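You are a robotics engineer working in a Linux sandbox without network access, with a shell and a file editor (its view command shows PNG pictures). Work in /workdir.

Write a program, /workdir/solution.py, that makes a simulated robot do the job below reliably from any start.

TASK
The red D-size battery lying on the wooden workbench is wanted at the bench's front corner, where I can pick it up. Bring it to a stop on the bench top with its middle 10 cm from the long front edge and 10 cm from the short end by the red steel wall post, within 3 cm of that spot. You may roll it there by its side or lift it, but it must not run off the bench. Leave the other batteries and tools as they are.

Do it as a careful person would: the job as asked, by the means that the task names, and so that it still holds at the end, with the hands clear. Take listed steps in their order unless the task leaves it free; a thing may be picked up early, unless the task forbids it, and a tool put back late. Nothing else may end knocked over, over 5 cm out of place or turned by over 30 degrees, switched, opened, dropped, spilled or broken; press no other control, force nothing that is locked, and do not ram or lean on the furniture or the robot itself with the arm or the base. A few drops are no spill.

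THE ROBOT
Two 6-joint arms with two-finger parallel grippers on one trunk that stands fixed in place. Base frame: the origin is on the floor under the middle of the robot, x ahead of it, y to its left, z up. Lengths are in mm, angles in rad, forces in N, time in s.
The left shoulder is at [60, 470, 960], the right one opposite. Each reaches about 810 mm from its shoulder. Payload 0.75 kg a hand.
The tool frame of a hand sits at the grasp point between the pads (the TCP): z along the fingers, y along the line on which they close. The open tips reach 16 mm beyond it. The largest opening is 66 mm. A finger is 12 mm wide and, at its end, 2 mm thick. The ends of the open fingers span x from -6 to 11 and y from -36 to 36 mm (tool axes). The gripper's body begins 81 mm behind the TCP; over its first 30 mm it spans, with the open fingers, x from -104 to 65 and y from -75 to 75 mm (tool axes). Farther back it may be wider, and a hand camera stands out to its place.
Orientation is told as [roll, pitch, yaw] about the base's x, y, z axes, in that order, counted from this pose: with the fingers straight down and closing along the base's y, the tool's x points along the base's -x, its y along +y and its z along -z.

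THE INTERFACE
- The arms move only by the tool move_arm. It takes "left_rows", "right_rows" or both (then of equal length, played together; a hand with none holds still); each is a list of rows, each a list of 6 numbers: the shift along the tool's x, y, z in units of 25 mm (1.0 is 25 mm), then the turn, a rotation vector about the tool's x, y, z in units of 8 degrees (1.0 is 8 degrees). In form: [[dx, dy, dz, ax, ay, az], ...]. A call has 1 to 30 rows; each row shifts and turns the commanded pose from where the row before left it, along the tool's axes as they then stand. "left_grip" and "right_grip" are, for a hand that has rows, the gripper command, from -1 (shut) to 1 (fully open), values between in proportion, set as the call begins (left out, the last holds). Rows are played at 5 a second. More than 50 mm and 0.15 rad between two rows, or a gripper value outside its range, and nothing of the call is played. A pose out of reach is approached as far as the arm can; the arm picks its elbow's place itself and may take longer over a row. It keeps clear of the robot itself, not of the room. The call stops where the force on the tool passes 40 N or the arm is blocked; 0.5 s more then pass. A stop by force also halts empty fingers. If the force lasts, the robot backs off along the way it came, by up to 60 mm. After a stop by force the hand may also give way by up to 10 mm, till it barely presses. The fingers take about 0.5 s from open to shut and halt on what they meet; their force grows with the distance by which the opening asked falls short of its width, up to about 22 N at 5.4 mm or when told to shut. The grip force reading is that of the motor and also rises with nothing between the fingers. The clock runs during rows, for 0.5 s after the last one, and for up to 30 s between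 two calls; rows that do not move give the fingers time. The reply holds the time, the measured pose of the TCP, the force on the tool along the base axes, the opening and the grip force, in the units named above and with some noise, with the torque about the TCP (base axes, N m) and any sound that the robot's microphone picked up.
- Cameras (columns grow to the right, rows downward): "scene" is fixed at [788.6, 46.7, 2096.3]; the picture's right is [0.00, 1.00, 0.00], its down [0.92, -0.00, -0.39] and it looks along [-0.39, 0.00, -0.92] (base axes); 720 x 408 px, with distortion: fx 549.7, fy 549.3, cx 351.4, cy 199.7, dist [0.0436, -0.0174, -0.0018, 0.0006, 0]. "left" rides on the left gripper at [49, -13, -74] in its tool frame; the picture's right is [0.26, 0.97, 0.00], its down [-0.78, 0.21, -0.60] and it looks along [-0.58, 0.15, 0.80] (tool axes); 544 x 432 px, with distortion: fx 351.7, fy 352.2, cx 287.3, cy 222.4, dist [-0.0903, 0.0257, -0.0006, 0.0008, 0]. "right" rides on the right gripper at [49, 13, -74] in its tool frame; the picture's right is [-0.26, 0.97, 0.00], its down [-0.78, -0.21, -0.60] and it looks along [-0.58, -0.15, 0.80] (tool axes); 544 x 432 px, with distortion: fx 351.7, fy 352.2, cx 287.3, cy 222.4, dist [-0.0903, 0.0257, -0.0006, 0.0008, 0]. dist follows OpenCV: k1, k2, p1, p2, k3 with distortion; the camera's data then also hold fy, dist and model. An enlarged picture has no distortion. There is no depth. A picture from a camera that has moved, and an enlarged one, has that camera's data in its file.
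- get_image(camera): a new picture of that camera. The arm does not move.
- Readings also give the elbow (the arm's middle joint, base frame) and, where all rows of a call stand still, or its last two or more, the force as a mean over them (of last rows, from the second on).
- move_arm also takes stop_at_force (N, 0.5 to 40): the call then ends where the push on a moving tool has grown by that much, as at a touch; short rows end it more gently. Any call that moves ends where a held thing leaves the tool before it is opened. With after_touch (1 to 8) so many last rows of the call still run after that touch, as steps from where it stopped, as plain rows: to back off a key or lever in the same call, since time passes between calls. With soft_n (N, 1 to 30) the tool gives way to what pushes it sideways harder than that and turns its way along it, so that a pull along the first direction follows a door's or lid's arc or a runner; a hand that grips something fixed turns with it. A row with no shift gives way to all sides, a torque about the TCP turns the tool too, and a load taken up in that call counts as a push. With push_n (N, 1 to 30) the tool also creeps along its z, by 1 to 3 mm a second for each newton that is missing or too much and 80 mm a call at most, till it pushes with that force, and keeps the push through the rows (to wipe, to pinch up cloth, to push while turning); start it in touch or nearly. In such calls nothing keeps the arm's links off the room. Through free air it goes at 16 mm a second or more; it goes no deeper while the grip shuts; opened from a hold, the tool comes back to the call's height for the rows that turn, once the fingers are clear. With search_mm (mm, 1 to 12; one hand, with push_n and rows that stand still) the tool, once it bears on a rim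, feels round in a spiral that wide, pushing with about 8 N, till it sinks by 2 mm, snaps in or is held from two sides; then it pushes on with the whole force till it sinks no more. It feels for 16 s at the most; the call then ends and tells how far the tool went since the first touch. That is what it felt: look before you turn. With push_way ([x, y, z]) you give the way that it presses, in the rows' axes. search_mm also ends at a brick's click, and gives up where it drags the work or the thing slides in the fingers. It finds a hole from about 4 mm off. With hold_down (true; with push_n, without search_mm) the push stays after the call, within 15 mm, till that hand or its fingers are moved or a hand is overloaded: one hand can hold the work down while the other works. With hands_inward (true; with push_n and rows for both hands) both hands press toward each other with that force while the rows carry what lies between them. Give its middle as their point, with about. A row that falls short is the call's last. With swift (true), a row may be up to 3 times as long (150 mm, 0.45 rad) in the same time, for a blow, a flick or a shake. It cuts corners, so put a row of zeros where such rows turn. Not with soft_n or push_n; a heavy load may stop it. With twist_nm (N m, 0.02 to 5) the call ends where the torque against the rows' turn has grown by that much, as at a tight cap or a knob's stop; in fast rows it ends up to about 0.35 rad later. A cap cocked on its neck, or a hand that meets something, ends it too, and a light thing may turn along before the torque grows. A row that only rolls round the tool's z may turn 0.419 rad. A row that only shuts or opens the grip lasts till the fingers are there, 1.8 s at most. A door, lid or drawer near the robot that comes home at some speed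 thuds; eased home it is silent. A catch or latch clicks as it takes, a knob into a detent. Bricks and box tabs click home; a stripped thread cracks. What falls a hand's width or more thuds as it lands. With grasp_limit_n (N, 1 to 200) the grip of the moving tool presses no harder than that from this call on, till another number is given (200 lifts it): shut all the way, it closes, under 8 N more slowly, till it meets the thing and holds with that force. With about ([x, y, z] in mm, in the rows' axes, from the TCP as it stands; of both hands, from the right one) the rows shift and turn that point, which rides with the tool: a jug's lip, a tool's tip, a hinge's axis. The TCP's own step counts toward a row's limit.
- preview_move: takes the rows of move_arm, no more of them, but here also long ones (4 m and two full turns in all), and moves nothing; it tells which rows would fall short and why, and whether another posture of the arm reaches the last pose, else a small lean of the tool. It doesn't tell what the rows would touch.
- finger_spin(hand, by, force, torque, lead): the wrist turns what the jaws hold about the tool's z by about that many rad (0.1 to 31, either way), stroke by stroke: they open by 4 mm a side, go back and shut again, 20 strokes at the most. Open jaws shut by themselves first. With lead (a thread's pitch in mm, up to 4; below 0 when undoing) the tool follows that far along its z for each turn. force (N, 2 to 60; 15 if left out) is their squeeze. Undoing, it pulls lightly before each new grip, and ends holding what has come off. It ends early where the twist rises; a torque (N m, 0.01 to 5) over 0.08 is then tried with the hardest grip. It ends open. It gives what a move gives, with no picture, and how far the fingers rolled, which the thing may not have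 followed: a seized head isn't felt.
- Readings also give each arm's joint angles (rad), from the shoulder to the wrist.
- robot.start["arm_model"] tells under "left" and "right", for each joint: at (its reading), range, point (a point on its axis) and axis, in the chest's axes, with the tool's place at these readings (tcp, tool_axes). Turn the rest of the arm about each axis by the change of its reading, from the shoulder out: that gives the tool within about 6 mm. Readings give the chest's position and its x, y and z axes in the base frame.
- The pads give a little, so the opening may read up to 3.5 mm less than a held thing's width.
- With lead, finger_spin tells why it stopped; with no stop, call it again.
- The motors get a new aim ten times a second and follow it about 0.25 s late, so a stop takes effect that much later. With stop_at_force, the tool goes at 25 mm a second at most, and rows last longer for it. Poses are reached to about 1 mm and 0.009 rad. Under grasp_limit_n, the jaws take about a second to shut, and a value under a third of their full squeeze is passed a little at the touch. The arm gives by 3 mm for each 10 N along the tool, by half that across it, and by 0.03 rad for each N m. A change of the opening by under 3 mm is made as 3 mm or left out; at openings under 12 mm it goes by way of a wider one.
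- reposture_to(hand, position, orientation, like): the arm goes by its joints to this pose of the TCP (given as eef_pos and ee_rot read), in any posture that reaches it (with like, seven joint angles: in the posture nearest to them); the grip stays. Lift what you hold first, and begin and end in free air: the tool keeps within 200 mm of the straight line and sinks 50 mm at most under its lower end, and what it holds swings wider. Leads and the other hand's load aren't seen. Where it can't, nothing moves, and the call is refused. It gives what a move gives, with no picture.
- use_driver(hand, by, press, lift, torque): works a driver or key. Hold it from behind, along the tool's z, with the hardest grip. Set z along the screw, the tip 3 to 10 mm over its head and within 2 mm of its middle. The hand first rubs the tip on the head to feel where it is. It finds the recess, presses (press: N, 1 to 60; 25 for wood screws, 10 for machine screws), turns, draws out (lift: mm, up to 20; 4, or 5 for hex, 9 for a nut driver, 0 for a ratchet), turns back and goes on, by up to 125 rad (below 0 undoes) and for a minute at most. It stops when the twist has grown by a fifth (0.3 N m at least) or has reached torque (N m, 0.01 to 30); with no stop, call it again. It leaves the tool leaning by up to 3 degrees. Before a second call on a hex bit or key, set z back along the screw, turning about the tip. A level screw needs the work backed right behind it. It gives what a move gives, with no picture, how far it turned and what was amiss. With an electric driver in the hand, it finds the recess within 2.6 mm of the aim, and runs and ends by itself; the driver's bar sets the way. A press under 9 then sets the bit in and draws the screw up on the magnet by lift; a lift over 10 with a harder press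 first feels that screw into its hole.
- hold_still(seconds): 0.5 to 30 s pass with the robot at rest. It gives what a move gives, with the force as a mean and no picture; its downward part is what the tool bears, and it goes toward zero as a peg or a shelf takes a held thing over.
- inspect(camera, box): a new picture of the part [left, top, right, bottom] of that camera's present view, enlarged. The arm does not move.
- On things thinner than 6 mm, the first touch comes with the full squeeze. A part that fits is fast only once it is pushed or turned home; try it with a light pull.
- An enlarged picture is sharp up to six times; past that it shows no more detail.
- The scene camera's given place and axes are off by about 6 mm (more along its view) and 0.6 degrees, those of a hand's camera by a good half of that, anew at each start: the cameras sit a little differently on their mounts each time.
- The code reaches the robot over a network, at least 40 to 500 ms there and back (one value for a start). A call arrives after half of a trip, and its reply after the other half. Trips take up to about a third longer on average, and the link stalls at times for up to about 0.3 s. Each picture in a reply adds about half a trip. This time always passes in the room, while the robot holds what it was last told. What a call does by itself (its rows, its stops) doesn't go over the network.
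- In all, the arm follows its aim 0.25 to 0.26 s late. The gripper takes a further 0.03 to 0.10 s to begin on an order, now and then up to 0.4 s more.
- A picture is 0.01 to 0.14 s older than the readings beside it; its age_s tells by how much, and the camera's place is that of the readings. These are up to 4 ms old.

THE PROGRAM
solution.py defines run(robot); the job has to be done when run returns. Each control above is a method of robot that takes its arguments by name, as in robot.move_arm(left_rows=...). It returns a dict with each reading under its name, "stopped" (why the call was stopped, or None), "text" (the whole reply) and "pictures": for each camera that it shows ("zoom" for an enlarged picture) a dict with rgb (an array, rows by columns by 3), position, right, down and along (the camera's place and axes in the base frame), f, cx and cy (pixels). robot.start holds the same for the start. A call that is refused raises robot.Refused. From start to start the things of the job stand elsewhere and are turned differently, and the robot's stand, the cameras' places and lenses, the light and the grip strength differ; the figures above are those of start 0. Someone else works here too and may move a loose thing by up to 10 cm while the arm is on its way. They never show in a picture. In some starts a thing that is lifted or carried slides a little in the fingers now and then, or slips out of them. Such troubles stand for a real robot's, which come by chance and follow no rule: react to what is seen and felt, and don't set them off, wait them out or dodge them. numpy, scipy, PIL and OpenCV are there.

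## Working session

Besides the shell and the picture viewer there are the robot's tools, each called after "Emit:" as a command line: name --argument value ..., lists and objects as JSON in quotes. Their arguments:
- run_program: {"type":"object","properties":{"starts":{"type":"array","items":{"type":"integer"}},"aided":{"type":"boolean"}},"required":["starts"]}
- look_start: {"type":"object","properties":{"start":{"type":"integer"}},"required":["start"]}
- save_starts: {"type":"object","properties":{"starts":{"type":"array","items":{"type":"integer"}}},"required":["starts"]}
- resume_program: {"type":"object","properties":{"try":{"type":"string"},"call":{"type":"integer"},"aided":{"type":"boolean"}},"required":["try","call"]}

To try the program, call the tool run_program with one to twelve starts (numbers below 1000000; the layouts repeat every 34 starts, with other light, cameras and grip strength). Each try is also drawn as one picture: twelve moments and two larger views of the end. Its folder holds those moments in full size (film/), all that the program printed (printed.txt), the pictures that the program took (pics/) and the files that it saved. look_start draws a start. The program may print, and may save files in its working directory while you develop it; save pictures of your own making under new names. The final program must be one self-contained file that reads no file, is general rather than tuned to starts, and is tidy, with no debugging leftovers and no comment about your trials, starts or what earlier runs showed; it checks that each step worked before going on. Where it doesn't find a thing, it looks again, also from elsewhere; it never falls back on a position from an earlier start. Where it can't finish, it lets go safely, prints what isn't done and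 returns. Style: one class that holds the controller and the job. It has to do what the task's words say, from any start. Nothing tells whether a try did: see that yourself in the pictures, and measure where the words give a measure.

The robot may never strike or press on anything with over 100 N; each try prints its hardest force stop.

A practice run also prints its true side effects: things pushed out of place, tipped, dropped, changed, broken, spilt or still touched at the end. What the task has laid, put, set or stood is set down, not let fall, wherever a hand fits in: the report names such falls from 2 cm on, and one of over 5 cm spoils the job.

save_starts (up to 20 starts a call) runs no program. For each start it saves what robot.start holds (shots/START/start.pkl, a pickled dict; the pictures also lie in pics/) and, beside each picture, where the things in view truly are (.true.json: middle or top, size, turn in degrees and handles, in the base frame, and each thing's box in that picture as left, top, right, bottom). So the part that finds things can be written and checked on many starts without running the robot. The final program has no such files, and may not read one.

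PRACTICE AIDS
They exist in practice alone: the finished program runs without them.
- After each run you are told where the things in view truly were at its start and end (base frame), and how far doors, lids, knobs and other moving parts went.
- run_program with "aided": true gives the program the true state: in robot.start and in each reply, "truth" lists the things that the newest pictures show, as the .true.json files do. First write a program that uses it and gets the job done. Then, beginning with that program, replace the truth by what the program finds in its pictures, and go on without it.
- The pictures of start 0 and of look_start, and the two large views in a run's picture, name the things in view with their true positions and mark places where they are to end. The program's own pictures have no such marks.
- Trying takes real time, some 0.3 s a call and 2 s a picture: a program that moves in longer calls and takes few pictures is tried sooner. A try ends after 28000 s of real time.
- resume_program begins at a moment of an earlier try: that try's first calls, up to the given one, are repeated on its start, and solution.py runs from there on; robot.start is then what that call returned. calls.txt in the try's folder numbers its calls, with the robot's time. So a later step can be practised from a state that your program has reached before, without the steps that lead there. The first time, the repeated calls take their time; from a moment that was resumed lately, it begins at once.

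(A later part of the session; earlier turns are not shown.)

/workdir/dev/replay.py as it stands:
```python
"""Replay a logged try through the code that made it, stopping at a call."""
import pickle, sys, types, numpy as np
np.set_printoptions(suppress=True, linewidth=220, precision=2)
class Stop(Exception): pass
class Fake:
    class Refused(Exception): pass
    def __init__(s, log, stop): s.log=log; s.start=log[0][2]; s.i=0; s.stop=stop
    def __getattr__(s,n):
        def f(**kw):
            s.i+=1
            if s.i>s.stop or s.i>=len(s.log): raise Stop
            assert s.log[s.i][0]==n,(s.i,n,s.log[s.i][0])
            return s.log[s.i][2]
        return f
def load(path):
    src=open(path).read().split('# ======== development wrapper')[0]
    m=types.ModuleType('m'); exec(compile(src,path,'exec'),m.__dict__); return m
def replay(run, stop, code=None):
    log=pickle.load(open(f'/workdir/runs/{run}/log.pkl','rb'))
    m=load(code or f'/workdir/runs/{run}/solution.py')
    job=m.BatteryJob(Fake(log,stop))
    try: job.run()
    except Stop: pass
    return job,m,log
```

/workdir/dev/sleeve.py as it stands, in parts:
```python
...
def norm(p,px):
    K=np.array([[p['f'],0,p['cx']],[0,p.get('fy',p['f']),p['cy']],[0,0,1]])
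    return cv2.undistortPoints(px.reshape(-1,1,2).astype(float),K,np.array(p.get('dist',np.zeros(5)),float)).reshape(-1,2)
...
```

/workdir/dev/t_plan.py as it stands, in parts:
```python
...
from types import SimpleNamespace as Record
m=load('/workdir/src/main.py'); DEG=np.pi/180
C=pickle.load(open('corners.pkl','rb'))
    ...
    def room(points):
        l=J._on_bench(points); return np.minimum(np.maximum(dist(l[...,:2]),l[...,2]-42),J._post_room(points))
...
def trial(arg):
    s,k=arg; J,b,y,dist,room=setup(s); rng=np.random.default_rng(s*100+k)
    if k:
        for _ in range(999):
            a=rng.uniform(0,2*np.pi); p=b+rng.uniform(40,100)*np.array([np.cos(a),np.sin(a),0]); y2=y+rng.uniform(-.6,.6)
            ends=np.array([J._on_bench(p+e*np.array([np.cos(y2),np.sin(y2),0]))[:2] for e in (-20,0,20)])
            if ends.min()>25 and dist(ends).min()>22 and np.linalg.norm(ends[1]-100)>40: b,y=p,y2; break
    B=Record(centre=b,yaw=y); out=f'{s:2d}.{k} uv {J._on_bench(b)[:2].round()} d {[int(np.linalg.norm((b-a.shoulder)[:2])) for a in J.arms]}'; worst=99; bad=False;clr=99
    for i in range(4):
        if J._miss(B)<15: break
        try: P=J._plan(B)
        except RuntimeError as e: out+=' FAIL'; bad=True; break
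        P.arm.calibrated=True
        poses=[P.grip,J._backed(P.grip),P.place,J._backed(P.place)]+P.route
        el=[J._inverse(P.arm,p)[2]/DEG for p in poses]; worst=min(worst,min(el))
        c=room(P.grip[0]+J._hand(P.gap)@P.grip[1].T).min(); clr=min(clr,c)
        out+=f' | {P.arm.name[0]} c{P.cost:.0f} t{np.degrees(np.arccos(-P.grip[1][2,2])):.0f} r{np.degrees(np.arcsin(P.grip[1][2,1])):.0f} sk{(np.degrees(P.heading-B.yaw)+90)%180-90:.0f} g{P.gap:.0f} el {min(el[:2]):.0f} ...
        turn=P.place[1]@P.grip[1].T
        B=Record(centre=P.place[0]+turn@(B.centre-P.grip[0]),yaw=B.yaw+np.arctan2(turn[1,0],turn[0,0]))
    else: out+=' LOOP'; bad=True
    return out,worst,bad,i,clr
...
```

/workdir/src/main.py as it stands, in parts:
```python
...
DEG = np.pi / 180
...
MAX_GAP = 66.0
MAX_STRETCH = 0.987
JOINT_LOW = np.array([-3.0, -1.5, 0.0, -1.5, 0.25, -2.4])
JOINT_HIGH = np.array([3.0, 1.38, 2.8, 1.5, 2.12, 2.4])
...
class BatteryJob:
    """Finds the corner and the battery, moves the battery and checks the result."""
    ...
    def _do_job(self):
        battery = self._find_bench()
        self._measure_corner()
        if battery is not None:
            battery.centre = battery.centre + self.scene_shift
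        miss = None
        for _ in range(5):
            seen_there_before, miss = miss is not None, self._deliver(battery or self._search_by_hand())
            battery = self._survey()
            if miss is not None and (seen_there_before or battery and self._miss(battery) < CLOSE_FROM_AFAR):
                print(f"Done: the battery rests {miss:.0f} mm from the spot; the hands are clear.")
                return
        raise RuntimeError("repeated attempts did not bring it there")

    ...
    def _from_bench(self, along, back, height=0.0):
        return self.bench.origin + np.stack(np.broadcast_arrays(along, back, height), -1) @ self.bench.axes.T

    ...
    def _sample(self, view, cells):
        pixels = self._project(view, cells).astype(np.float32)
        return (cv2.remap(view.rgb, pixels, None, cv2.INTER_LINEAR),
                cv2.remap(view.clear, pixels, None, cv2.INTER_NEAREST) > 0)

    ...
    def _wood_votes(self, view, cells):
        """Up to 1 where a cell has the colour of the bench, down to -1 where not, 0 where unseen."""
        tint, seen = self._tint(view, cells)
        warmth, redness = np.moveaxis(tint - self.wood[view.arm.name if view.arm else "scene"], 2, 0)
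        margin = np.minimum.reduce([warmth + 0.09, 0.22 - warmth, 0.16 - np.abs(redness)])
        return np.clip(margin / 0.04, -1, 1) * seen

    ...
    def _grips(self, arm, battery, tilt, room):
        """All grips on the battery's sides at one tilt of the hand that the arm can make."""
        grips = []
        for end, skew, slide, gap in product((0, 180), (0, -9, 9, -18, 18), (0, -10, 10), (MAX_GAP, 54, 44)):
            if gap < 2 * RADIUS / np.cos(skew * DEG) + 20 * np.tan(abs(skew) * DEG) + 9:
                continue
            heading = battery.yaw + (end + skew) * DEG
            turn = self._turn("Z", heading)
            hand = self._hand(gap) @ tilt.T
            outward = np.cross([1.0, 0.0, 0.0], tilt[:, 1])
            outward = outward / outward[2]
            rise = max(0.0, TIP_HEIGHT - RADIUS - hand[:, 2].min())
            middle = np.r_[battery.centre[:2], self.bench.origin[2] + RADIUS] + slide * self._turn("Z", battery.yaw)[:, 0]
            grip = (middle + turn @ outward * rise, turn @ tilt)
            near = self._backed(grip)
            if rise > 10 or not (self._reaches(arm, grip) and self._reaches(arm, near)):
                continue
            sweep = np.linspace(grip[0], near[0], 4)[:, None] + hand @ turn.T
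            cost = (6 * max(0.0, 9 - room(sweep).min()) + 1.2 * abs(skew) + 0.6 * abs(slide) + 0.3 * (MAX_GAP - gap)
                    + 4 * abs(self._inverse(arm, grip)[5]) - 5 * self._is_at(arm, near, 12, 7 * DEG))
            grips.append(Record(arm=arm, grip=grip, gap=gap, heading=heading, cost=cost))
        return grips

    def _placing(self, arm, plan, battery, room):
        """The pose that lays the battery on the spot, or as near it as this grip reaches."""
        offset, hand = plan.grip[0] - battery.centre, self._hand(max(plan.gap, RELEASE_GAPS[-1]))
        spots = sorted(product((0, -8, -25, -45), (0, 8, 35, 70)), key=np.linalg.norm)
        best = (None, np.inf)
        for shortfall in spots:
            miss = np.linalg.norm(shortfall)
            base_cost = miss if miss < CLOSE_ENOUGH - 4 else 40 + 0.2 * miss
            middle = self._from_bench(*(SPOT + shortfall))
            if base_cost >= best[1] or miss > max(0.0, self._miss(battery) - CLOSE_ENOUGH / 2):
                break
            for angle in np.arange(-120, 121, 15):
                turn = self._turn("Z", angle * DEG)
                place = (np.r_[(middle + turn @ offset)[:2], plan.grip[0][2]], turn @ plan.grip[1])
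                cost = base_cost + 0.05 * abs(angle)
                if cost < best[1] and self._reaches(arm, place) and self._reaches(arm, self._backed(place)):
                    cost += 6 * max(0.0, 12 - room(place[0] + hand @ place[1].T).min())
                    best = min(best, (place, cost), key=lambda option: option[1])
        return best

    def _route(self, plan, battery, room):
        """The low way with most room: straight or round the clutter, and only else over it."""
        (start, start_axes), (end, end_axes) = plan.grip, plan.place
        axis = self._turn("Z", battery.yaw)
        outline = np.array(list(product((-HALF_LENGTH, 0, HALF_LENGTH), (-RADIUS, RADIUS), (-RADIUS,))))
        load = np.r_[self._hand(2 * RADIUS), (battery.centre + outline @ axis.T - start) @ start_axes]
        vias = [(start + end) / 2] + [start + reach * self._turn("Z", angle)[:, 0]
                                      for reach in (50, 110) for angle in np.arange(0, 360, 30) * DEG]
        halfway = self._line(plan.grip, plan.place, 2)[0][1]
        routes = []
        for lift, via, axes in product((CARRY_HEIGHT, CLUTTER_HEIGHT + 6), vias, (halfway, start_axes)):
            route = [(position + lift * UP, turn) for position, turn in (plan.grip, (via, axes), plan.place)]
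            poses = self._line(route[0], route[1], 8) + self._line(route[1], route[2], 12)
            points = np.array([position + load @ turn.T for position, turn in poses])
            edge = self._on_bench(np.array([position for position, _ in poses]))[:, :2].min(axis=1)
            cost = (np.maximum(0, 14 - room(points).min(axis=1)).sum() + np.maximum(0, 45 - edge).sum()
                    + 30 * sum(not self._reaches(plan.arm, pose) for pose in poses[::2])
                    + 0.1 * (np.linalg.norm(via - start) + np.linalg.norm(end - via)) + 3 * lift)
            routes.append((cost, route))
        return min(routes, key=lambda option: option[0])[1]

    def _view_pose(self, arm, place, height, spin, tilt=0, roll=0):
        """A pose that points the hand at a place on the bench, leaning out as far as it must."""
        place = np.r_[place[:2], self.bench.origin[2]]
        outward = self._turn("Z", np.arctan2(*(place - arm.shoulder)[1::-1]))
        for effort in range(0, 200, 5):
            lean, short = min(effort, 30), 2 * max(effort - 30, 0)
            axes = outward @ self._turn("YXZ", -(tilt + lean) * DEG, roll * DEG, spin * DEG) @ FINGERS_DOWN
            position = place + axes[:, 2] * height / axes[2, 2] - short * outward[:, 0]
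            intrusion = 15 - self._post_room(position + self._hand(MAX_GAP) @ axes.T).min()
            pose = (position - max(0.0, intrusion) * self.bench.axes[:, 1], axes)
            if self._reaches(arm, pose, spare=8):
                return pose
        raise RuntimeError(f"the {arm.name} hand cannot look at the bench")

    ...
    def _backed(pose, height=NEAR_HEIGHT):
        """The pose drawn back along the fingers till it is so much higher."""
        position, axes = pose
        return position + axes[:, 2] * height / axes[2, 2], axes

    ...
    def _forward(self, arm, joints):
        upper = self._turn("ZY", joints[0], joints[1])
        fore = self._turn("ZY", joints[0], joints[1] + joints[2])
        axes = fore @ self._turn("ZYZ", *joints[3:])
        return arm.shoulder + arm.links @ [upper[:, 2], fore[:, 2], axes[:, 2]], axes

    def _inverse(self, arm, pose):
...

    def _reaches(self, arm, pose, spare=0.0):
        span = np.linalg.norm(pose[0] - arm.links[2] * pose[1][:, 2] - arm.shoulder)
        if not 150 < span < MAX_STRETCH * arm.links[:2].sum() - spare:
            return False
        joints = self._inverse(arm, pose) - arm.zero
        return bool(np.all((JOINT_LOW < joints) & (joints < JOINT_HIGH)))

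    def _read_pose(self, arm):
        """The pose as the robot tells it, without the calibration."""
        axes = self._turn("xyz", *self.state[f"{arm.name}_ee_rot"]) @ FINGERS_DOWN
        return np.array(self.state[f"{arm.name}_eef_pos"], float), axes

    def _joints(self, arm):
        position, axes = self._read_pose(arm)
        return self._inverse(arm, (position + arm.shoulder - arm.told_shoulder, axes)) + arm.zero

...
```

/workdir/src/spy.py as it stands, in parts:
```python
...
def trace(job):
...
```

```bash
cd /workdir && python - <<'P'
p='src/main.py'; s=open(p).read()
def rep(a,b,n=1):
    global s
    assert s.count(a)==n,(a,s.count(a)); s=s.replace(a,b)
rep('''MAX_STRETCH = 0.987
''','''LEAST_BEND, EASY_BEND = 17 * DEG, 44 * DEG      # a straighter elbow reads its friction as a load
''')
rep('''    def _reaches(self, arm, pose, spare=0.0):
        span = np.linalg.norm(pose[0] - arm.links[2] * pose[1][:, 2] - arm.shoulder)
        if not 150 < span < MAX_STRETCH * arm.links[:2].sum() - spare:
            return False
        joints = self._inverse(arm, pose) - arm.zero
        return bool(np.all((JOINT_LOW < joints) & (joints < JOINT_HIGH)))
''','''    def _strain(self, arm, *poses):
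        """Degrees by which the elbow is straighter than is easy; infinite out of reach."""
        strain = 0.0
        for pose in poses:
            span = np.linalg.norm(pose[0] - arm.links[2] * pose[1][:, 2] - arm.shoulder)
            if not 150 < span < np.cos(LEAST_BEND / 2) * arm.links[:2].sum():
                return np.inf
            joints = self._inverse(arm, pose) - arm.zero
            if np.any((joints < JOINT_LOW) | (joints > JOINT_HIGH)):
                return np.inf
            strain = max(strain, (EASY_BEND - joints[2]) / DEG)
        return strain
''')
rep('''            if rise > 10 or not (self._reaches(arm, grip) and self._reaches(arm, near)):
                continue
''','''            strain = self._strain(arm, near, grip)
            if rise > 11 or strain == np.inf:
                continue
''')
rep('''                    + 4 * abs(self._inverse(arm, grip)[5]) - 5''','''                    + 1.2 * strain + 4 * abs(self._inverse(arm, grip)[5]) - 5''')
rep('''                if cost < best[1] and self._reaches(arm, place) and self._reaches(arm, self._backed(place)):
                    cost += 6 * max(0.0, 12 - room(place[0] + hand @ place[1].T).min())
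''','''                if cost < best[1]:
                    cost += 1.2 * self._strain(arm, self._backed(place), place)
                    cost += 6 * max(0.0, 12 - room(place[0] + hand @ place[1].T).min())
''')
rep('''                    + 30 * sum(not self._reaches(plan.arm, pose) for pose in poses[::2])
''','''                    + sum(min(30, 0.1 * self._strain(plan.arm, pose)) for pose in poses[::2])
''')
rep("if self._reaches(arm, pose, spare=8):","if self._strain(arm, pose) < 3:")
rep("for effort in range(0, 200, 5):","for effort in range(0, 220, 5):")
open(p,'w').write(s)
P
cd dev; sed -i 's/np.arccos(-P.grip\[1\]\[2,2\])/np.arccos(min(1,-P.grip[1][2,2]))/' t_plan.py; OMP_NUM_THREADS=1 python t_plan.py 1 99
```

```text
 0.0 uv [ 67. 355.] d [599, 803] | l c28 t38 r0 sk0 g66 el 43,50 clr 20 lift 16
 1.0 uv [110. 294.] d [590, 691] | l c32 t45 r0 sk0 g66 el 41,57 clr 10 lift 16
 2.0 uv [138. 170.] d [404, 813] | l c6 t0 r0 sk0 g66 el 78,75 clr 28 lift 16
 3.0 uv [ 56. 322.] d [572, 724] | l c26 t30 r0 sk0 g66 el 52,44 clr 21 lift 16
 4.0 uv [ 93. 184.] d [404, 821] | l c3 t10 r0 sk0 g66 el 89,75 clr 11 lift 16
 5.0 uv [107. 196.] d [671, 588] | r c5 t20 r0 sk0 g66 el 48,79 clr 75 lift 16
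 6.0 uv [ 55. 227.] d [577, 615] | l c26 t38 r0 sk0 g66 el 71,48 clr 62 lift 16
 7.0 uv [127. 165.] d [639, 607] | r c14 t30 r0 sk0 g66 el 42,67 clr 27 lift 16
 8.0 uv [ 97. 217.] d [669, 607] | r c11 t30 r0 sk0 g66 el 48,85 clr 44 lift 16
 9.0 uv [128. 233.] d [327, 828] | l c5 t0 r0 sk0 g66 el 96,81 clr 60 lift 16
10.0 uv [ 64. 234.] d [577, 630] | l c20 t30 r0 sk0 g66 el 66,44 clr 45 lift 16
11.0 uv [114. 232.] d [679, 666] | l c31 t45 r0 sk0 g44 el 46,48 clr 12 lift 16
12.0 uv [ 90. 231.] d [319, 853] | l c1 t0 r0 sk0 g66 el 97,79 clr 10 lift 16
13.0 uv [165. 228.] d [726, 613] | r c11 t30 r0 sk0 g66 el 44,83 clr 71 lift 16
14.0 uv [ 84. 186.] d [657, 579] | l c27 t45 r0 sk0 g66 el 57,42 clr 46 lift 16
15.0 uv [ 82. 199.] d [693, 583] | r c23 t45 r0 sk0 g66 el 39,71 clr 45 lift 16
16.0 uv [102. 188.] d [681, 582] | r c32 t45 r0 sk9 g66 el 41,72 clr 49 lift 16
17.0 uv [ 18. 167.] d [643, 601] | r c10 t30 r0 sk0 g66 el 54,77 clr 105 lift 16
18.0 uv [ 97. 179.] d [616, 622] | r c14 t38 r0 sk0 g66 el 48,76 clr 93 lift 16
19.0 uv [ 80. 180.] d [650, 581] | r c5 t20 r0 sk0 g66 el 51,77 clr 88 lift 16
20.0 uv [154. 252.] d [666, 655] | r c10 t38 r0 sk0 g66 el 48,94 clr 44 lift 16
21.0 uv [ 73. 340.] d [637, 720] | r c62 t45 r0 sk-18 g54 el 29,105 clr 10 lift 16
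22.0 uv [ 62. 254.] d [633, 647] | l c30 t45 r0 sk0 g66 el 65,40 clr 27 lift 16
23.0 uv [ 53. 241.] d [301, 844] | l c3 t0 r0 sk0 g66 el 101,73 clr 40 lift 16
24.0 uv [ 95. 247.] d [593, 633] | r c10 t30 r0 sk0 g66 el 43,91 clr 60 lift 16
25.0 uv [160. 268.] d [668, 694] | l c25 t45 r0 sk0 g66 el 51,68 clr 19 lift 16
26.0 uv [ 57. 348.] d [613, 728] | l c32 t45 r0 sk0 g66 el 51,46 clr 10 lift 16
27.0 uv [ 45. 167.] d [573, 610] | r c10 t30 r0 sk0 g66 el 52,75 clr 91 lift 16
28.0 uv [ 71. 237.] d [639, 622] | r c10 t30 r0 sk0 g66 el 45,90 clr 21 lift 16
29.0 uv [ 28. 263.] d [646, 657] | r c36 t45 r0 sk9 g66 el 36,94 clr 50 lift 16
30.0 uv [183. 211.] d [691, 607] | r c34 t45 r0 sk9 g66 el 39,67 clr 66 lift 16
31.0 uv [ 91. 218.] d [368, 803] | l c4 t0 r0 sk0 g66 el 87,65 clr 30 lift 16
32.0 uv [ 55. 215.] d [323, 791] | l c4 t0 r0 sk0 g66 el 96,70 clr 78 lift 16
33.0 uv [ 75. 307.] d [586, 718] | l c27 t38 r0 sk0 g66 el 51,47 clr 16 lift 16
n 34 bad 0 transfers [ 0 34] elbow<30,35,40 [np.int64(1), np.int64(2), np.int64(6)]
```

```bash
cd /workdir/dev && cat > t_bat.py <<'P'
import pickle,numpy as np,sys
L=pickle.load(open(f'../runs/{sys.argv[1]}/log.pkl','rb'))
for i in range(int(sys.argv[2]),int(sys.argv[3])+1):
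    n,k,r=L[i]
    if 't' not in r: continue
    a='left' if 'left_rows' in k else 'right' if 'right_rows' in k else a
    B=[t for t in r.get('truth',[]) if t['name']=='d-size battery']
    B=min(B,key=lambda t:np.linalg.norm(np.array(t['centre'])-r[a+'_eef_pos'])) if B else None
    print(i,n,len(k.get(a+'_rows',[])),r['t'],r[a+'_eef_pos'],r[a+'_force'],r[a+'_finger_gap'],r[a+'_gripper_force'],B and (B['centre'],B['yaw'],B.get('tilt'),(np.array(B['centre'])-r[a+'_eef_pos']).round(1).tolist()),(r['stopped'] or '')[:70],r.get('sound',''))
P
python t_bat.py 010_start17 37 43; python - <<'P'
import pickle
L=pickle.load(open('/workdir/runs/010_start17/log.pkl','rb')); print(L[41][2]['text'])
P
cat > t_corner.py <<'P'
from replay import *
import cv2
ims=[]
for run in sys.argv[1:]:
    tr=open(f'/workdir/runs/{run}/trace.txt').read().split('\n'); stop=int([l for l in tr if '_measure_corner' in l][0][1:4])
    J,m,log=replay(run,stop)
    t=np.arange(-60.,300); cells=J._from_bench(t[:,None],t[None,:])
    votes=np.clip(sum(J._wood_votes(v,cells) for v in J.wood_views),-1,1)
    S=[J._sample(v,cells) for v in J.wood_views]
    rgb=sum(r*s[...,None] for r,s in S)/np.maximum(sum(s for r,s in S),1)[...,None]
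    im=np.hstack([rgb,np.dstack([votes*100+128]*3)]).astype(np.uint8).copy()
    for o in (0,360): im[60,o:o+360:4]=(255,0,0); im[::4,o+60]=(255,0,0)
    ims.append(im)
ims+=[ims[0]*0]*(len(ims)%2)
cv2.imwrite('a.png',np.vstack([np.hstack(ims[i:i+2]) for i in range(0,len(ims),2)])[...,::-1])
P
python t_corner.py 010_start17 010_start13 010_start1 010_start23
```

```text
37 move_arm 5 98.2 [463.9, -16.8, 960.5] [-16.4, -19.5, -4.1] 66.0 0.1 ([468.0, -28.0, 946.0], -158.0, 0, [4.1, -11.2, -14.5])  
38 move_arm 2 99.4 [464.6, -16.5, 961.0] [-7.4, -9.9, -0.3] 32.1 23.9 ([468.0, -27.0, 947.0], -158.0, 0, [3.4, -10.5, -14.0])  
39 move_arm 3 100.6 [464.0, -18.6, 977.3] [-11.4, -13.9, -8.3] 32.1 24.1 ([467.0, -29.0, 963.0], -158.0, 1, [3.0, -10.4, -14.3])  
40 move_arm 15 104.2 [517.6, -117.1, 961.5] [21.3, 18.5, -0.1] 31.9 23.6 ([519.0, -126.0, 947.0], -158.0, 5, [1.4, -8.9, -14.5])  
41 move_arm 3 106.1 [518.7, -114.8, 984.6] [-9.0, -7.3, -4.6] 0.0 17.7 ([519.0, -125.0, 946.0], -157.0, 15, [0.3, -10.2, -38.6]) stopped in row 3 (right hand): the held thing left the tool; the comma 
42 move_arm 10 108.7 [502.1, -121.9, 1029.3] [1.7, 0.6, -7.3] 0.0 17.2 ([519.0, -125.0, 946.0], -157.0, 15, [16.9, -3.1, -83.3])  
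43 move_arm 2 110.2 [501.3, -121.5, 1031.6] [5.8, 4.3, -3.6] 65.8 0.1 ([519.0, -125.0, 946.0], -157.0, 15, [17.7, -3.5, -85.6])  
t: 106.1
left_eef_pos: [157.4, 295.4, 1130.3]
left_ee_rot: [0.002, -0.002, -1.061]
left_force: [2.1, -1.6, 4.2]
left_moment: [0.18, 0.19, -0.07]
left_finger_gap: 66.0
left_gripper_force: 0.1
left_joint angles: [1.063, -0.496, 0.0, 1.803, -0.002, 1.831, 0.0]
left_elbow: [15.9, 549.0, 1252.0]
right_eef_pos: [518.7, -114.8, 984.6]
right_ee_rot: [-0.066, -0.41, 0.496]
right_force: [-9.0, -7.3, -4.6]
right_moment: [0.19, -0.26, -0.02]
right_finger_gap: 0.0
right_gripper_force: 17.7
right_joint angles: [0.71, 0.539, 0.0, 1.094, -0.168, 1.126, 0.271]
right_elbow: [215.9, -335.9, 1187.1]
right joints allow a turn about the tool's z of: [2.793, -3.316]
chest position: [-0.1, -0.0, 960.0]
chest axes: [[1.0, 0.0, 0.0], [0.0, 1.0, 0.0], [0.0, 0.0, 1.0]]
stopped in row 3 (right hand): the held thing left the tool; the commanded pose is now the measured one
```

View /workdir/dev/a.png

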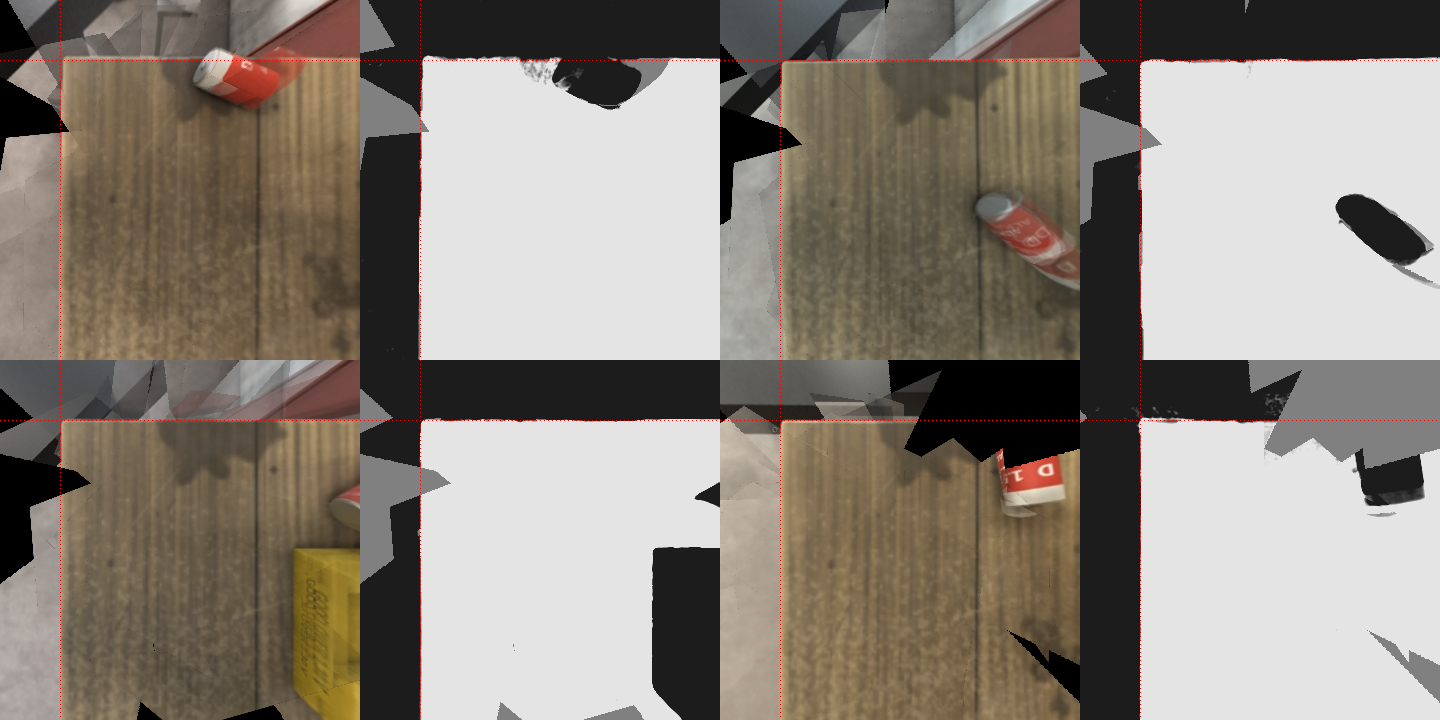

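View /workdir/runs/010_start17/film.png

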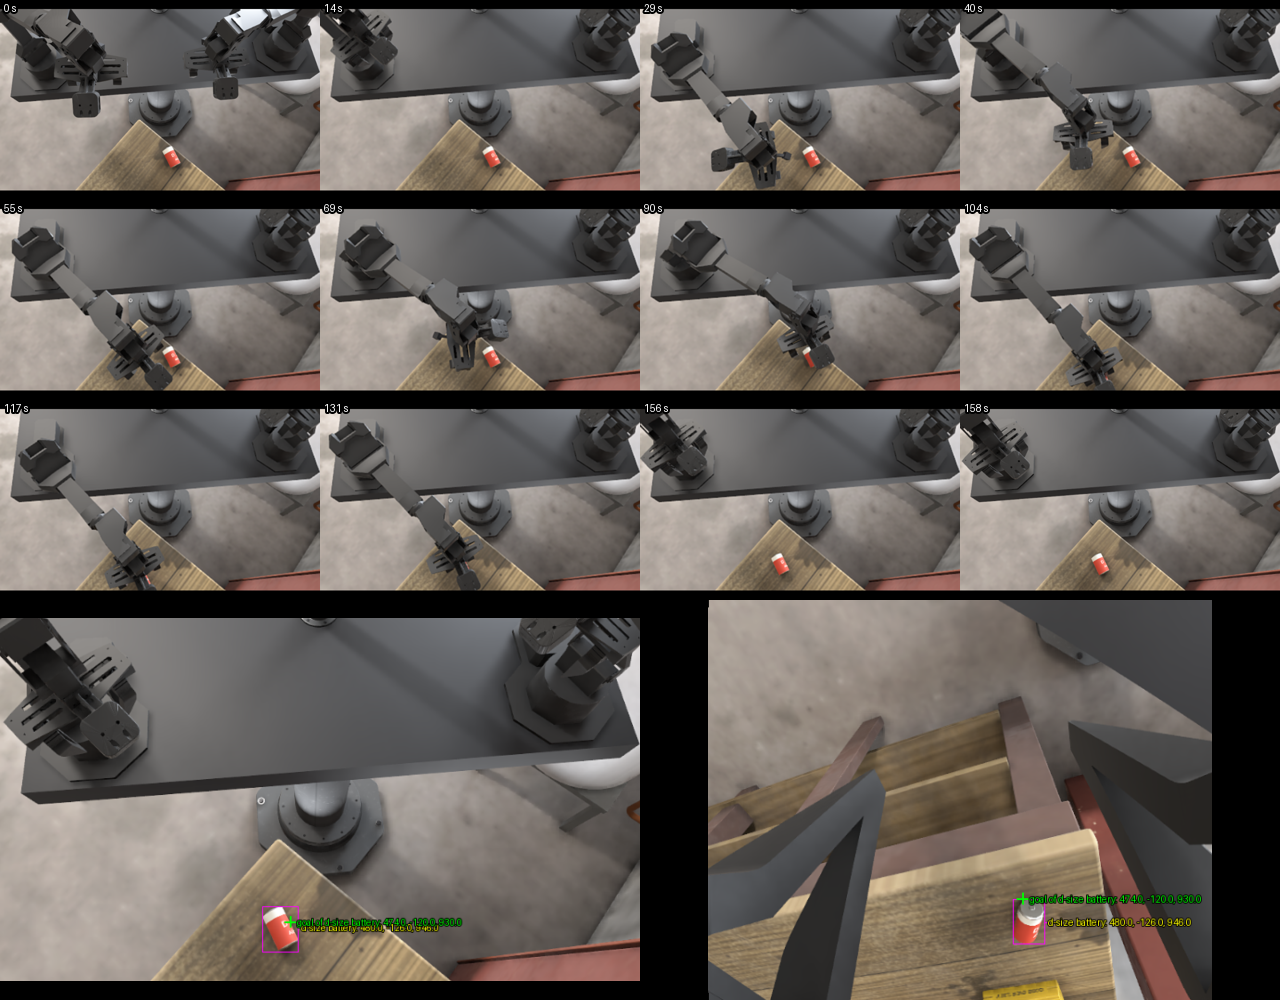

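```bash
cd /workdir/dev && cat > t_cmd.py <<'P'
from replay import *
from scipy.spatial.transform import Rotation as Ro
from types import SimpleNamespace as Record
m=load('/workdir/src/main.py')
def series(run):
    L=pickle.load(open(f'../runs/{run}/log.pkl','rb')); J=m.BatteryJob(Record(start=L[0][2])); out=[]
    cmd={a.name:J._read_pose(a) for a in J.arms}
    for i,(n,k,r) in enumerate(L):
        if n!='move_arm': continue
        arm=J.arms['right_rows' in k]; q0=J._joints(arm); p,R=cmd[arm.name]; path=[J._inverse(arm,(p,R))]
        for row in np.array(k[arm.name+'_rows']):
            p=p+R@row[:3]*25; R=R@Ro.from_rotvec(row[3:]*8*m.DEG).as_matrix(); path.append(J._inverse(arm,(p,R)))
        J.state=r
        if r['stopped']: p,R=J._read_pose(arm)
        cmd[arm.name]=(p,R)
        out.append(Record(i=i,arm=arm.name,path=np.array(path),q0=q0,q=J._joints(arm),stopped=r['stopped'],F=np.array(r[arm.name+'_force']),dp=J._read_pose(arm)[0]-p,text=r['text']))
    return out
if __name__=='__main__':
    for o in series(sys.argv[1]):
        if int(sys.argv[2])<=o.i<=int(sys.argv[3]): print(o.i,o.arm[0],len(o.path)-1,'dcmd',np.degrees(o.path[-1]-o.path[0])[[0,1,2,4]],'dq',np.degrees(o.q-o.q0)[[0,1,2,4]],'cmd-q',np.degrees(o.path[-1]-o.q),'dp',o.dp,o.F,bool(o.stopped))
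P
python t_cmd.py 010_start17 1 42
```

```text
1 l 30 dcmd [  0.   -45.59  46.99  -3.81] dq [  0.03 -45.38  46.82  -3.67] cmd-q [-0.03 -0.21  0.17 -0.08 -0.14  0.38] dp [ 0.59 -0.29  0.03] [ 5.4 -7.8 10.5] False
2 l 6 dcmd [-0.11 -4.    5.9  -0.41] dq [-0.26 -4.02  5.82 -0.42] cmd-q [ 0.12 -0.19  0.25 -0.07 -0.13  0.47] dp [ 0.16 -0.66  0.62] [ 3.8 -7.4  9.2] False
3 r 27 dcmd [  0.01 -34.05  38.68  -5.91] dq [  0.26 -33.45  38.28  -5.8 ] cmd-q [-0.22 -0.62  0.42 -0.12 -0.14 -0.79] dp [ 0.55  2.44 -0.02] [7.6 8.7 7.5] False
6 r 5 dcmd [-10.99   2.57  -1.33   0.56] dq [-11.     0.95  -0.15   0.11] cmd-q [-0.22  1.   -0.77 -0.21  0.3  -0.22] dp [-3.7  -1.06 -0.31] [ -7.9  -4.5 -11. ] False
7 r 30 dcmd [  0.03  33.82 -35.3   -5.  ] dq [ -0.44  34.33 -35.89  -4.05] cmd-q [ 0.25  0.49 -0.18 -0.24 -0.65  0.4 ] dp [-2.61 -3.3   2.3 ] [-13.1  -9.3  -9.7] False
8 r 22 dcmd [  0.21  27.33 -23.56  -3.68] dq [  0.4   27.46 -23.74  -3.92] cmd-q [ 0.06  0.37  0.   -0.24 -0.41  0.44] dp [-1.67 -1.    3.29] [-19.7 -15.8  -8.2] False
10 r 21 dcmd [-9.3   1.56 -1.46  2.67] dq [-9.17  2.05 -2.43  2.99] cmd-q [-0.07 -0.13  0.98 -0.04 -0.74 -0.44] dp [-0.57  0.48  3.87] [-8.4 -5.1 -1. ] False
12 r 30 dcmd [ 17.46 -21.58  36.8  -31.21] dq [ 17.03 -19.82  37.05 -31.4 ] cmd-q [ 0.35 -1.88  0.72 -0.62 -0.54  0.1 ] dp [  2.82   1.08 -12.86] [14.9 14.4  5. ] False
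13 r 2 dcmd [ 0.51 -0.32  0.2  -0.36] dq [ 0.59 -0.39  0.36 -0.45] cmd-q [ 0.27 -1.82  0.56 -0.6  -0.45  0.28] dp [  2.18   1.36 -13.22] [13.8 15.   4.2] False
15 r 30 dcmd [-12.08  18.93 -35.91  31.9 ] dq [-11.81  16.49 -35.02  31.36] cmd-q [ 0.    0.62 -0.33 -0.24  0.09 -0.13] dp [-1.62 -0.16  3.82] [-17.9 -12.4  -7.2] False
16 r 7 dcmd [-1.89  4.63 -5.37  5.22] dq [-2.03  4.72 -5.36  5.23] cmd-q [ 0.14  0.52 -0.34 -0.36  0.08  0.03] dp [-0.95 -0.7   3.01] [-24.1 -15.2 -11.3] False
18 r 8 dcmd [ 7.67 -4.09  0.19  0.73] dq [ 7.5  -1.75 -1.32  1.64] cmd-q [ 0.31 -1.82  1.17 -0.31 -0.83  0.13] dp [  3.16   0.43 -10.37] [17.7 13.1  8.6] False
20 r 9 dcmd [  0.71  -0.93  10.26 -21.27] dq [  0.62  -2.68  10.36 -21.14] cmd-q [ 0.4  -0.06  1.07 -0.28 -0.96  0.32] dp [ 1.6  -2.51  4.98] [-4.1 -3.7  2. ] False
22 r 29 dcmd [-11.47 -18.75  31.17 -17.08] dq [-11.19 -16.83  31.38 -17.27] cmd-q [ 0.13 -1.98  0.85 -0.2  -0.77  0.01] dp [  2.76   1.39 -12.43] [18.1 11.9  4.7] False
24 r 30 dcmd [ 17.56  21.33 -36.85  31.24] dq [ 17.42  19.19 -36.48  30.88] cmd-q [ 0.26  0.16  0.48 -0.44 -0.41 -0.18] dp [ 0.16 -1.13  3.48] [-13.3 -16.3  -7.4] False
25 r 2 dcmd [ 0.2   0.81 -0.37  0.63] dq [ 0.25  0.77 -0.28  0.56] cmd-q [ 0.22  0.19  0.38 -0.34 -0.34  0.07] dp [ 0.14 -1.09  3.42] [ -9.3 -12.1  -3.9] False
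27 r 22 dcmd [-9.52 -1.87  2.91 -2.59] dq [-9.19 -2.12  2.83 -2.7 ] cmd-q [-0.12  0.44  0.46 -0.01 -0.23 -0.22] dp [-0.88  0.71  6.42] [1.  1.3 6.9] False
29 r 30 dcmd [  9.99   1.01  -3.13 -11.4 ] dq [  9.67   1.38  -3.22 -11.  ] cmd-q [ 0.21  0.06  0.54 -0.16 -0.63  0.27] dp [ 0.45 -1.82  3.27] [-16.9 -20.7 -10.4] False
31 r 16 dcmd [  4.97   0.37   9.84 -10.88] dq [  4.84   0.57   9.55 -10.72] cmd-q [ 0.34 -0.14  0.83 -0.42 -0.8   0.62] dp [ 1.59 -1.6   2.61] [-3.9 -7.   1.2] False
33 r 3 dcmd [-0.42  0.73 -1.24 -1.89] dq [-0.09  0.61 -1.05 -1.88] cmd-q [ 0.01 -0.03  0.65 -0.32 -0.8   0.27] dp [-1.03 -0.16  2.68] [-4.1 -5.3  1. ] False
34 r 3 dcmd [-0.09  0.16  1.93  0.02] dq [-0.05  0.11  1.7  -0.18] cmd-q [-0.04  0.02  0.88  0.01 -0.61 -0.11] dp [0.29 0.67 5.16] [2.6 3.3 5.5] False
35 r 2 dcmd [-0.04  0.   -1.86  0.62] dq [-0.08  0.05 -1.57  0.8 ] cmd-q [ 0.   -0.03  0.59 -0.31 -0.79  0.25] dp [-1.16 -0.2   2.35] [-16.7 -20.8  -6.8] False
36 r 7 dcmd [-0.53  2.51  2.72 -4.54] dq [-0.5   1.72  3.33 -5.21] cmd-q [-0.02  0.76 -0.02 -0.49 -0.12  0.26] dp [-1.71  0.66  7.27] [2.  3.1 6.6] False
37 r 5 dcmd [-0.2   1.63 -2.39 -0.12] dq [-0.1   1.76 -1.78  0.04] cmd-q [-0.12  0.63 -0.64 -0.37 -0.28  0.12] dp [-3.68 -0.91  1.91] [-16.4 -19.5  -4.1] False
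38 r 2 dcmd [0. 0. 0. 0.] dq [-0.01 -0.01 -0.01 -0.2 ] cmd-q [-0.11  0.64 -0.63 -0.28 -0.09  0.14] dp [-2.98 -0.61  2.41] [-7.4 -9.9 -0.3] False
39 r 3 dcmd [-0.06 -1.6  -2.53  3.48] dq [-0.01 -0.06 -3.11  3.65] cmd-q [-0.16 -0.9  -0.05  0.   -0.26 -0.19] dp [ -1.61   0.59 -10.19] [-11.4 -13.9  -8.3] False
40 r 15 dcmd [-11.74  -8.76  15.75  -8.69] dq [-11.9   -7.55  15.8   -8.84] cmd-q [ 0.   -2.12 -0.11 -0.37 -0.1  -0.16] dp [ -0.91   0.63 -22.35] [21.3 18.5 -0.1] False
41 r 3 dcmd [ 0.46 -0.82 -1.86  0.91] dq [ 0.27 -1.3  -1.75  1.22] cmd-q [ 0.19 -1.64 -0.22 -0.42 -0.42  0.06] dp [0. 0. 0.] [-9.  -7.3 -4.6] True
42 r 10 dcmd [ 0.76 -5.42 -2.85  6.95] dq [ 0.71 -4.02 -1.95  6.37] cmd-q [ 0.05 -1.4  -0.9   0.08  0.58 -0.16] dp [  1.33   0.3  -18.77] [ 1.7  0.6 -7.3] False
```

```bash
cd /workdir/dev && cat > t_cmd2.py <<'P'
from replay import *
from scipy.spatial.transform import Rotation as Ro
from scipy.optimize import least_squares
from types import SimpleNamespace as Record
import glob
m=load('/workdir/src/main.py')
def jac(J,arm,q):
    p,R=J._forward(arm,q); M=np.zeros((6,6))
    for j in range(6):
        d=q.copy(); d[j]+=1e-5; p2,R2=J._forward(arm,d); M[:3,j]=(p2-p)/1e-5/1000; M[3:,j]=Ro.from_matrix(R2@R.T).as_rotvec()/1e-5
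    return M
def data(run,name):
    L=pickle.load(open(f'{run}/log.pkl','rb')); J=m.BatteryJob(Record(start=L[0][2])); arm=J.arms[name=='right']
    p0,R0=J._read_pose(arm); p,R=np.zeros(3),np.eye(3); D=[]; qprev=J._joints(arm)
    for i,(n,k,r) in enumerate(L):
        if n!='move_arm' or name+'_rows' not in k: continue
        if r['stopped']: break
        hist=[]
        for row in np.array(k[name+'_rows']):
            p=p+R@row[:3]*25; R=R@Ro.from_rotvec(row[3:]*8*m.DEG).as_matrix(); hist.append((p,R))
        J.state=r; q=J._joints(arm)
        tau=jac(J,arm,q).T@np.r_[r[name+'_force'],r[name+'_moment']]
        D.append(Record(i=i,p=p,R=R,q=q,tau=tau,dq=q-qprev,hist=hist)); qprev=q
    def diff(x):
        Rc=R0@Ro.from_rotvec(x[3:6]/1000).as_matrix()
        return np.array([J._inverse(arm,(p0+x[:3]+Rc@d.p,Rc@d.R))-d.q for d in D])
    return D,diff
if __name__=='__main__':
  for run in sorted(glob.glob('/workdir/runs/010*')):
    for name in ('left','right'):
        D,diff=data(run,name)
        if len(D)<15: continue
        T=np.array([d.tau for d in D])
        r=least_squares(lambda x:(np.degrees(diff(x))-T*x[6:12]).ravel(),np.zeros(12),loss='soft_l1',f_scale=.1)
        E=np.degrees(diff(r.x)); res=E-T*r.x[6:12]
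        print(run[-11:],name,len(D),'x0',r.x[:6].round(1),'deg/Nm',r.x[6:].round(3),'res',res.std(0),'raw',E.std(0))
        if run.endswith('17'):
            for d,e,t in zip(D,E,T): print('   ',d.i,np.degrees(d.q[1:3]).round(),'dq',np.degrees(d.dq)[[1,2,4]],'e',e[[0,1,2,4]],'tau',t[[0,1,2,4]])
P
python t_cmd2.py
```

```text
/010_start1 left 21 x0 [  1.6  -0.7   3.5 -15.3  -9.6   0.3] deg/Nm [-0.02 -0.01 -0.08  0.32 -0.02 -1.47] res [0.2  0.74 0.29 0.23 0.32 0.29] raw [0.2  0.74 0.43 0.23 0.3  0.29]
/010_start1 right 17 x0 [ 0.4  0.5 -0.  -0.6  3.5  0.1] deg/Nm [-0.03  0.23 -0.06  0.07  0.02 -1.97] res [0.1  0.66 0.36 0.11 0.33 0.24] raw [0.11 0.77 0.48 0.11 0.34 0.28]
010_start13 right 40 x0 [-0.4  0.1  2.3 -3.3 -5.1  0.2] deg/Nm [-0.05 -0.03 -0.04  0.3  -0.   -0.31] res [0.13 0.98 0.52 0.16 0.39 0.27] raw [0.13 0.99 0.55 0.17 0.39 0.27]
010_start17 right 25 x0 [-0.2 -0.3  2.6 -3.9  2.9  0.3] deg/Nm [-0.09  0.06 -0.08  0.16  0.02 -2.33] res [0.2  0.95 0.45 0.15 0.32 0.28] raw [0.21 0.97 0.55 0.16 0.33 0.31]
    3 [-17.  92.] dq [-33.44  38.27  -5.77] e [-0.46 -0.6  -0.08  0.27] tau [-0.06  0.35 -3.71 -2.45]
    6 [-17.  92.] dq [ 0.95 -0.15  0.11] e [-0.46  1.03 -1.23  0.73] tau [0.27 0.34 3.93 1.4 ]
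    7 [18. 56.] dq [ 34.33 -35.89  -4.05] e [ 0.11  0.54 -0.7  -0.18] tau [0.29 1.42 5.19 3.71]
    8 [45. 33.] dq [ 27.46 -23.74  -3.92] e [-0.    0.4  -0.51  0.06] tau [0.   2.59 6.25 5.45]
    10 [47. 30.] dq [ 2.05 -2.43  2.99] e [-0.14 -0.1   0.56 -0.33] tau [ 0.32 -0.08  1.73  2.14]
    12 [27. 67.] dq [-19.82  37.05 -31.4 ] e [ 0.3  -2.    0.39 -0.17] tau [ 0.4  -0.85 -5.77 -3.84]
    13 [27. 68.] dq [-0.39  0.36 -0.45] e [ 0.22 -1.93  0.23 -0.08] tau [ 0.97 -0.44 -5.4  -3.77]
    15 [44. 32.] dq [ 16.49 -35.02  31.36] e [-0.07  0.67 -0.86  0.56] tau [-0.13  1.35  4.66  4.14]
    16 [48. 27.] dq [ 4.72 -5.36  5.23] e [ 0.07  0.6  -0.89  0.57] tau [0.22 3.29 6.5  5.37]
    18 [47. 26.] dq [-1.75 -1.32  1.64] e [ 0.23 -1.66  0.41 -0.25] tau [-0.83 -1.88 -4.59 -4.13]
    20 [44. 36.] dq [ -2.68  10.36 -21.14] e [ 0.34 -0.07  0.6  -0.51] tau [-0.02 -1.42  0.22  1.1 ]
    22 [27. 68.] dq [-16.83  31.38 -17.27] e [ 0.06 -2.07  0.6  -0.39] tau [-0.46 -0.57 -5.81 -4.  ]
    24 [46. 31.] dq [ 19.19 -36.48  30.88] e [ 0.21  0.21 -0.15  0.1 ] tau [-1.66  1.88  4.69  4.06]
    25 [47. 31.] dq [ 0.77 -0.28  0.56] e [ 0.17  0.24 -0.23  0.16] tau [-1.49  0.78  3.08  3.03]
    27 [45. 34.] dq [-2.12  2.83 -2.7 ] e [-0.18  0.45 -0.02  0.22] tau [ 0.14 -3.18 -2.03 -0.1 ]
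    29 [46. 30.] dq [  1.38  -3.22 -11.  ] e [ 0.15  0.13 -0.11 -0.1 ] tau [-0.88  3.35  6.7   5.51]
    31 [47. 40.] dq [  0.57   9.55 -10.72] e [ 0.31 -0.22  0.39 -0.37] tau [-1.03 -0.7   1.23  1.78]
    33 [47. 39.] dq [ 0.61 -1.05 -1.88] e [-0.01 -0.1   0.2  -0.38] tau [-0.25 -0.55  1.07  1.52]
    34 [48. 41.] dq [ 0.11  1.7  -0.18] e [-0.05 -0.07  0.47 -0.2 ] tau [ 0.01 -2.76 -2.38 -0.77]
    35 [48. 39.] dq [ 0.05 -1.57  0.8 ] e [-0.02 -0.1   0.15 -0.37] tau [-0.61  2.63  6.6   5.13]
    36 [49. 42.] dq [ 1.72  3.33 -5.21] e [-0.03  0.63 -0.36  0.26] tau [ 0.31 -3.57 -2.77 -0.77]
    37 [51. 41.] dq [ 1.76 -1.78  0.04] e [-0.12  0.5  -0.98  0.1 ] tau [-0.51  2.81  6.73  5.38]
    38 [51. 41.] dq [-0.01 -0.01 -0.2 ] e [-0.11  0.52 -0.97  0.29] tau [-0.76  0.51  2.81  2.69]
    39 [51. 37.] dq [-0.06 -3.11  3.65] e [-0.18 -0.98 -0.48  0.16] tau [-0.44  4.32  5.8   3.53]
    40 [43. 53.] dq [-7.55 15.8  -8.84] e [-0.02 -2.25 -0.35  0.24] tau [ 0.87  0.47 -5.82 -4.91]
/010_start2 left 23 x0 [-0.8 -0.1  2.1  0.1 -5.7  1.3] deg/Nm [-0.18 -0.04 -0.11 -0.1   0.04 -2.13] res [0.17 0.63 0.27 0.17 0.26 0.2 ] raw [0.19 0.65 0.45 0.17 0.28 0.22]
010_start23 left 25 x0 [-0.3 -0.3  2.1 -1.1 -6.9 -0.4] deg/Nm [-0.11 -0.03 -0.11  0.02  0.03 -4.29] res [0.15 0.7  0.31 0.12 0.27 0.23] raw [0.16 0.71 0.52 0.12 0.28 0.28]
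/010_start3 left 18 x0 [ -0.2  -1.    2.3 -12.1  -7.9   0.4] deg/Nm [-0.04  0.01 -0.08 -0.04 -0.06 -1.72] res [0.17 0.59 0.34 0.19 0.37 0.26] raw [0.17 0.59 0.43 0.19 0.39 0.26]
/010_start3 right 33 x0 [ 0.3  0.   2.5 -9.4 -2.2  1.3] deg/Nm [-0.1   0.   -0.07 -0.    0.01 -2.9 ] res [0.15 1.09 0.44 0.16 0.42 0.2 ] raw [0.16 1.09 0.54 0.16 0.42 0.24]
```

```bash
cd /workdir/dev && cat > t_slack.py <<'P'
from replay import *
import glob
A=[]
for ri,run in enumerate(sorted(sum((glob.glob(f'/workdir/runs/{a}*') for a in sys.argv[1:]),[]))):
    log=pickle.load(open(f'{run}/log.pkl','rb')); m=load(f'{run}/solution.py')
    J=m.BatteryJob(Fake(log,999)); f=J._follow
    def g(arm,path,**o):
        q0=J._joints(arm); s0=arm.slack.copy(); r=f(arm,path,**o); q=J._joints(arm)
        if r and len(path)<=29: A.append(dict(run=run[-12:],arm=arm.name,i=J.robot.i,q0=q0,path=np.array(path),q=q,s0=s0,s1=arm.slack.copy(),dz=(J._forward(arm,q)[0]-J._forward(arm,path[-1])[0]),r=np.linalg.norm((J._forward(arm,q)[0]-arm.shoulder)[:2])))
        return r
    J._follow=g
    try: J.run()
    except Stop: pass
pickle.dump(A,open('slack.pkl','wb'))
P
python t_slack.py 008 010 >/dev/null; cat > t_slack2.py <<'P'
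import pickle,numpy as np,matplotlib; matplotlib.use('Agg'); import matplotlib.pyplot as plt
A=pickle.load(open('slack.pkl','rb')); D=np.degrees
fig,ax=plt.subplots(2,3,figsize=(16,9))
for c,j in enumerate((1,2,4)):
    ds=np.array([D(a['s1']-a['s0'])[j] for a in A]); e=np.array([D(a['q']-a['path'][-1])[j] for a in A]); w=np.array([D(a['path'][-1]-a['q0'])[j] for a in A]); r=np.array([a['r'] for a in A])
    ax[0,c].scatter(ds+np.random.randn(len(A))*.03,e,c=np.clip(np.abs(w),0,4),s=12,cmap='jet'); ax[0,c].grid(); ax[0,c].set_title(f'joint {j}: err vs dslack, colour |move|')
    ax[1,c].scatter(np.arcsinh(w),e,c=ds,s=12,cmap='jet'); ax[1,c].grid(); ax[1,c].set_title('err vs asinh(move), colour dslack')
plt.tight_layout(); plt.savefig('a.png',dpi=80)
z=np.array([a['dz'][2] for a in A]); print(len(A),z.std(),np.percentile(z,[1,5,50,95,99]))
P
python t_slack2.py
```

```text
Traceback (most recent call last):
  File "/workdir/dev/t_slack2.py", line 1, in <module>
    import pickle,numpy as np,matplotlib; matplotlib.use('Agg'); import matplotlib.pyplot as plt
    ^^^^^^^^^^^^^^^^^^^^^^^^^^^^^^^^^^^^
ModuleNotFoundError: No module named 'matplotlib'
```

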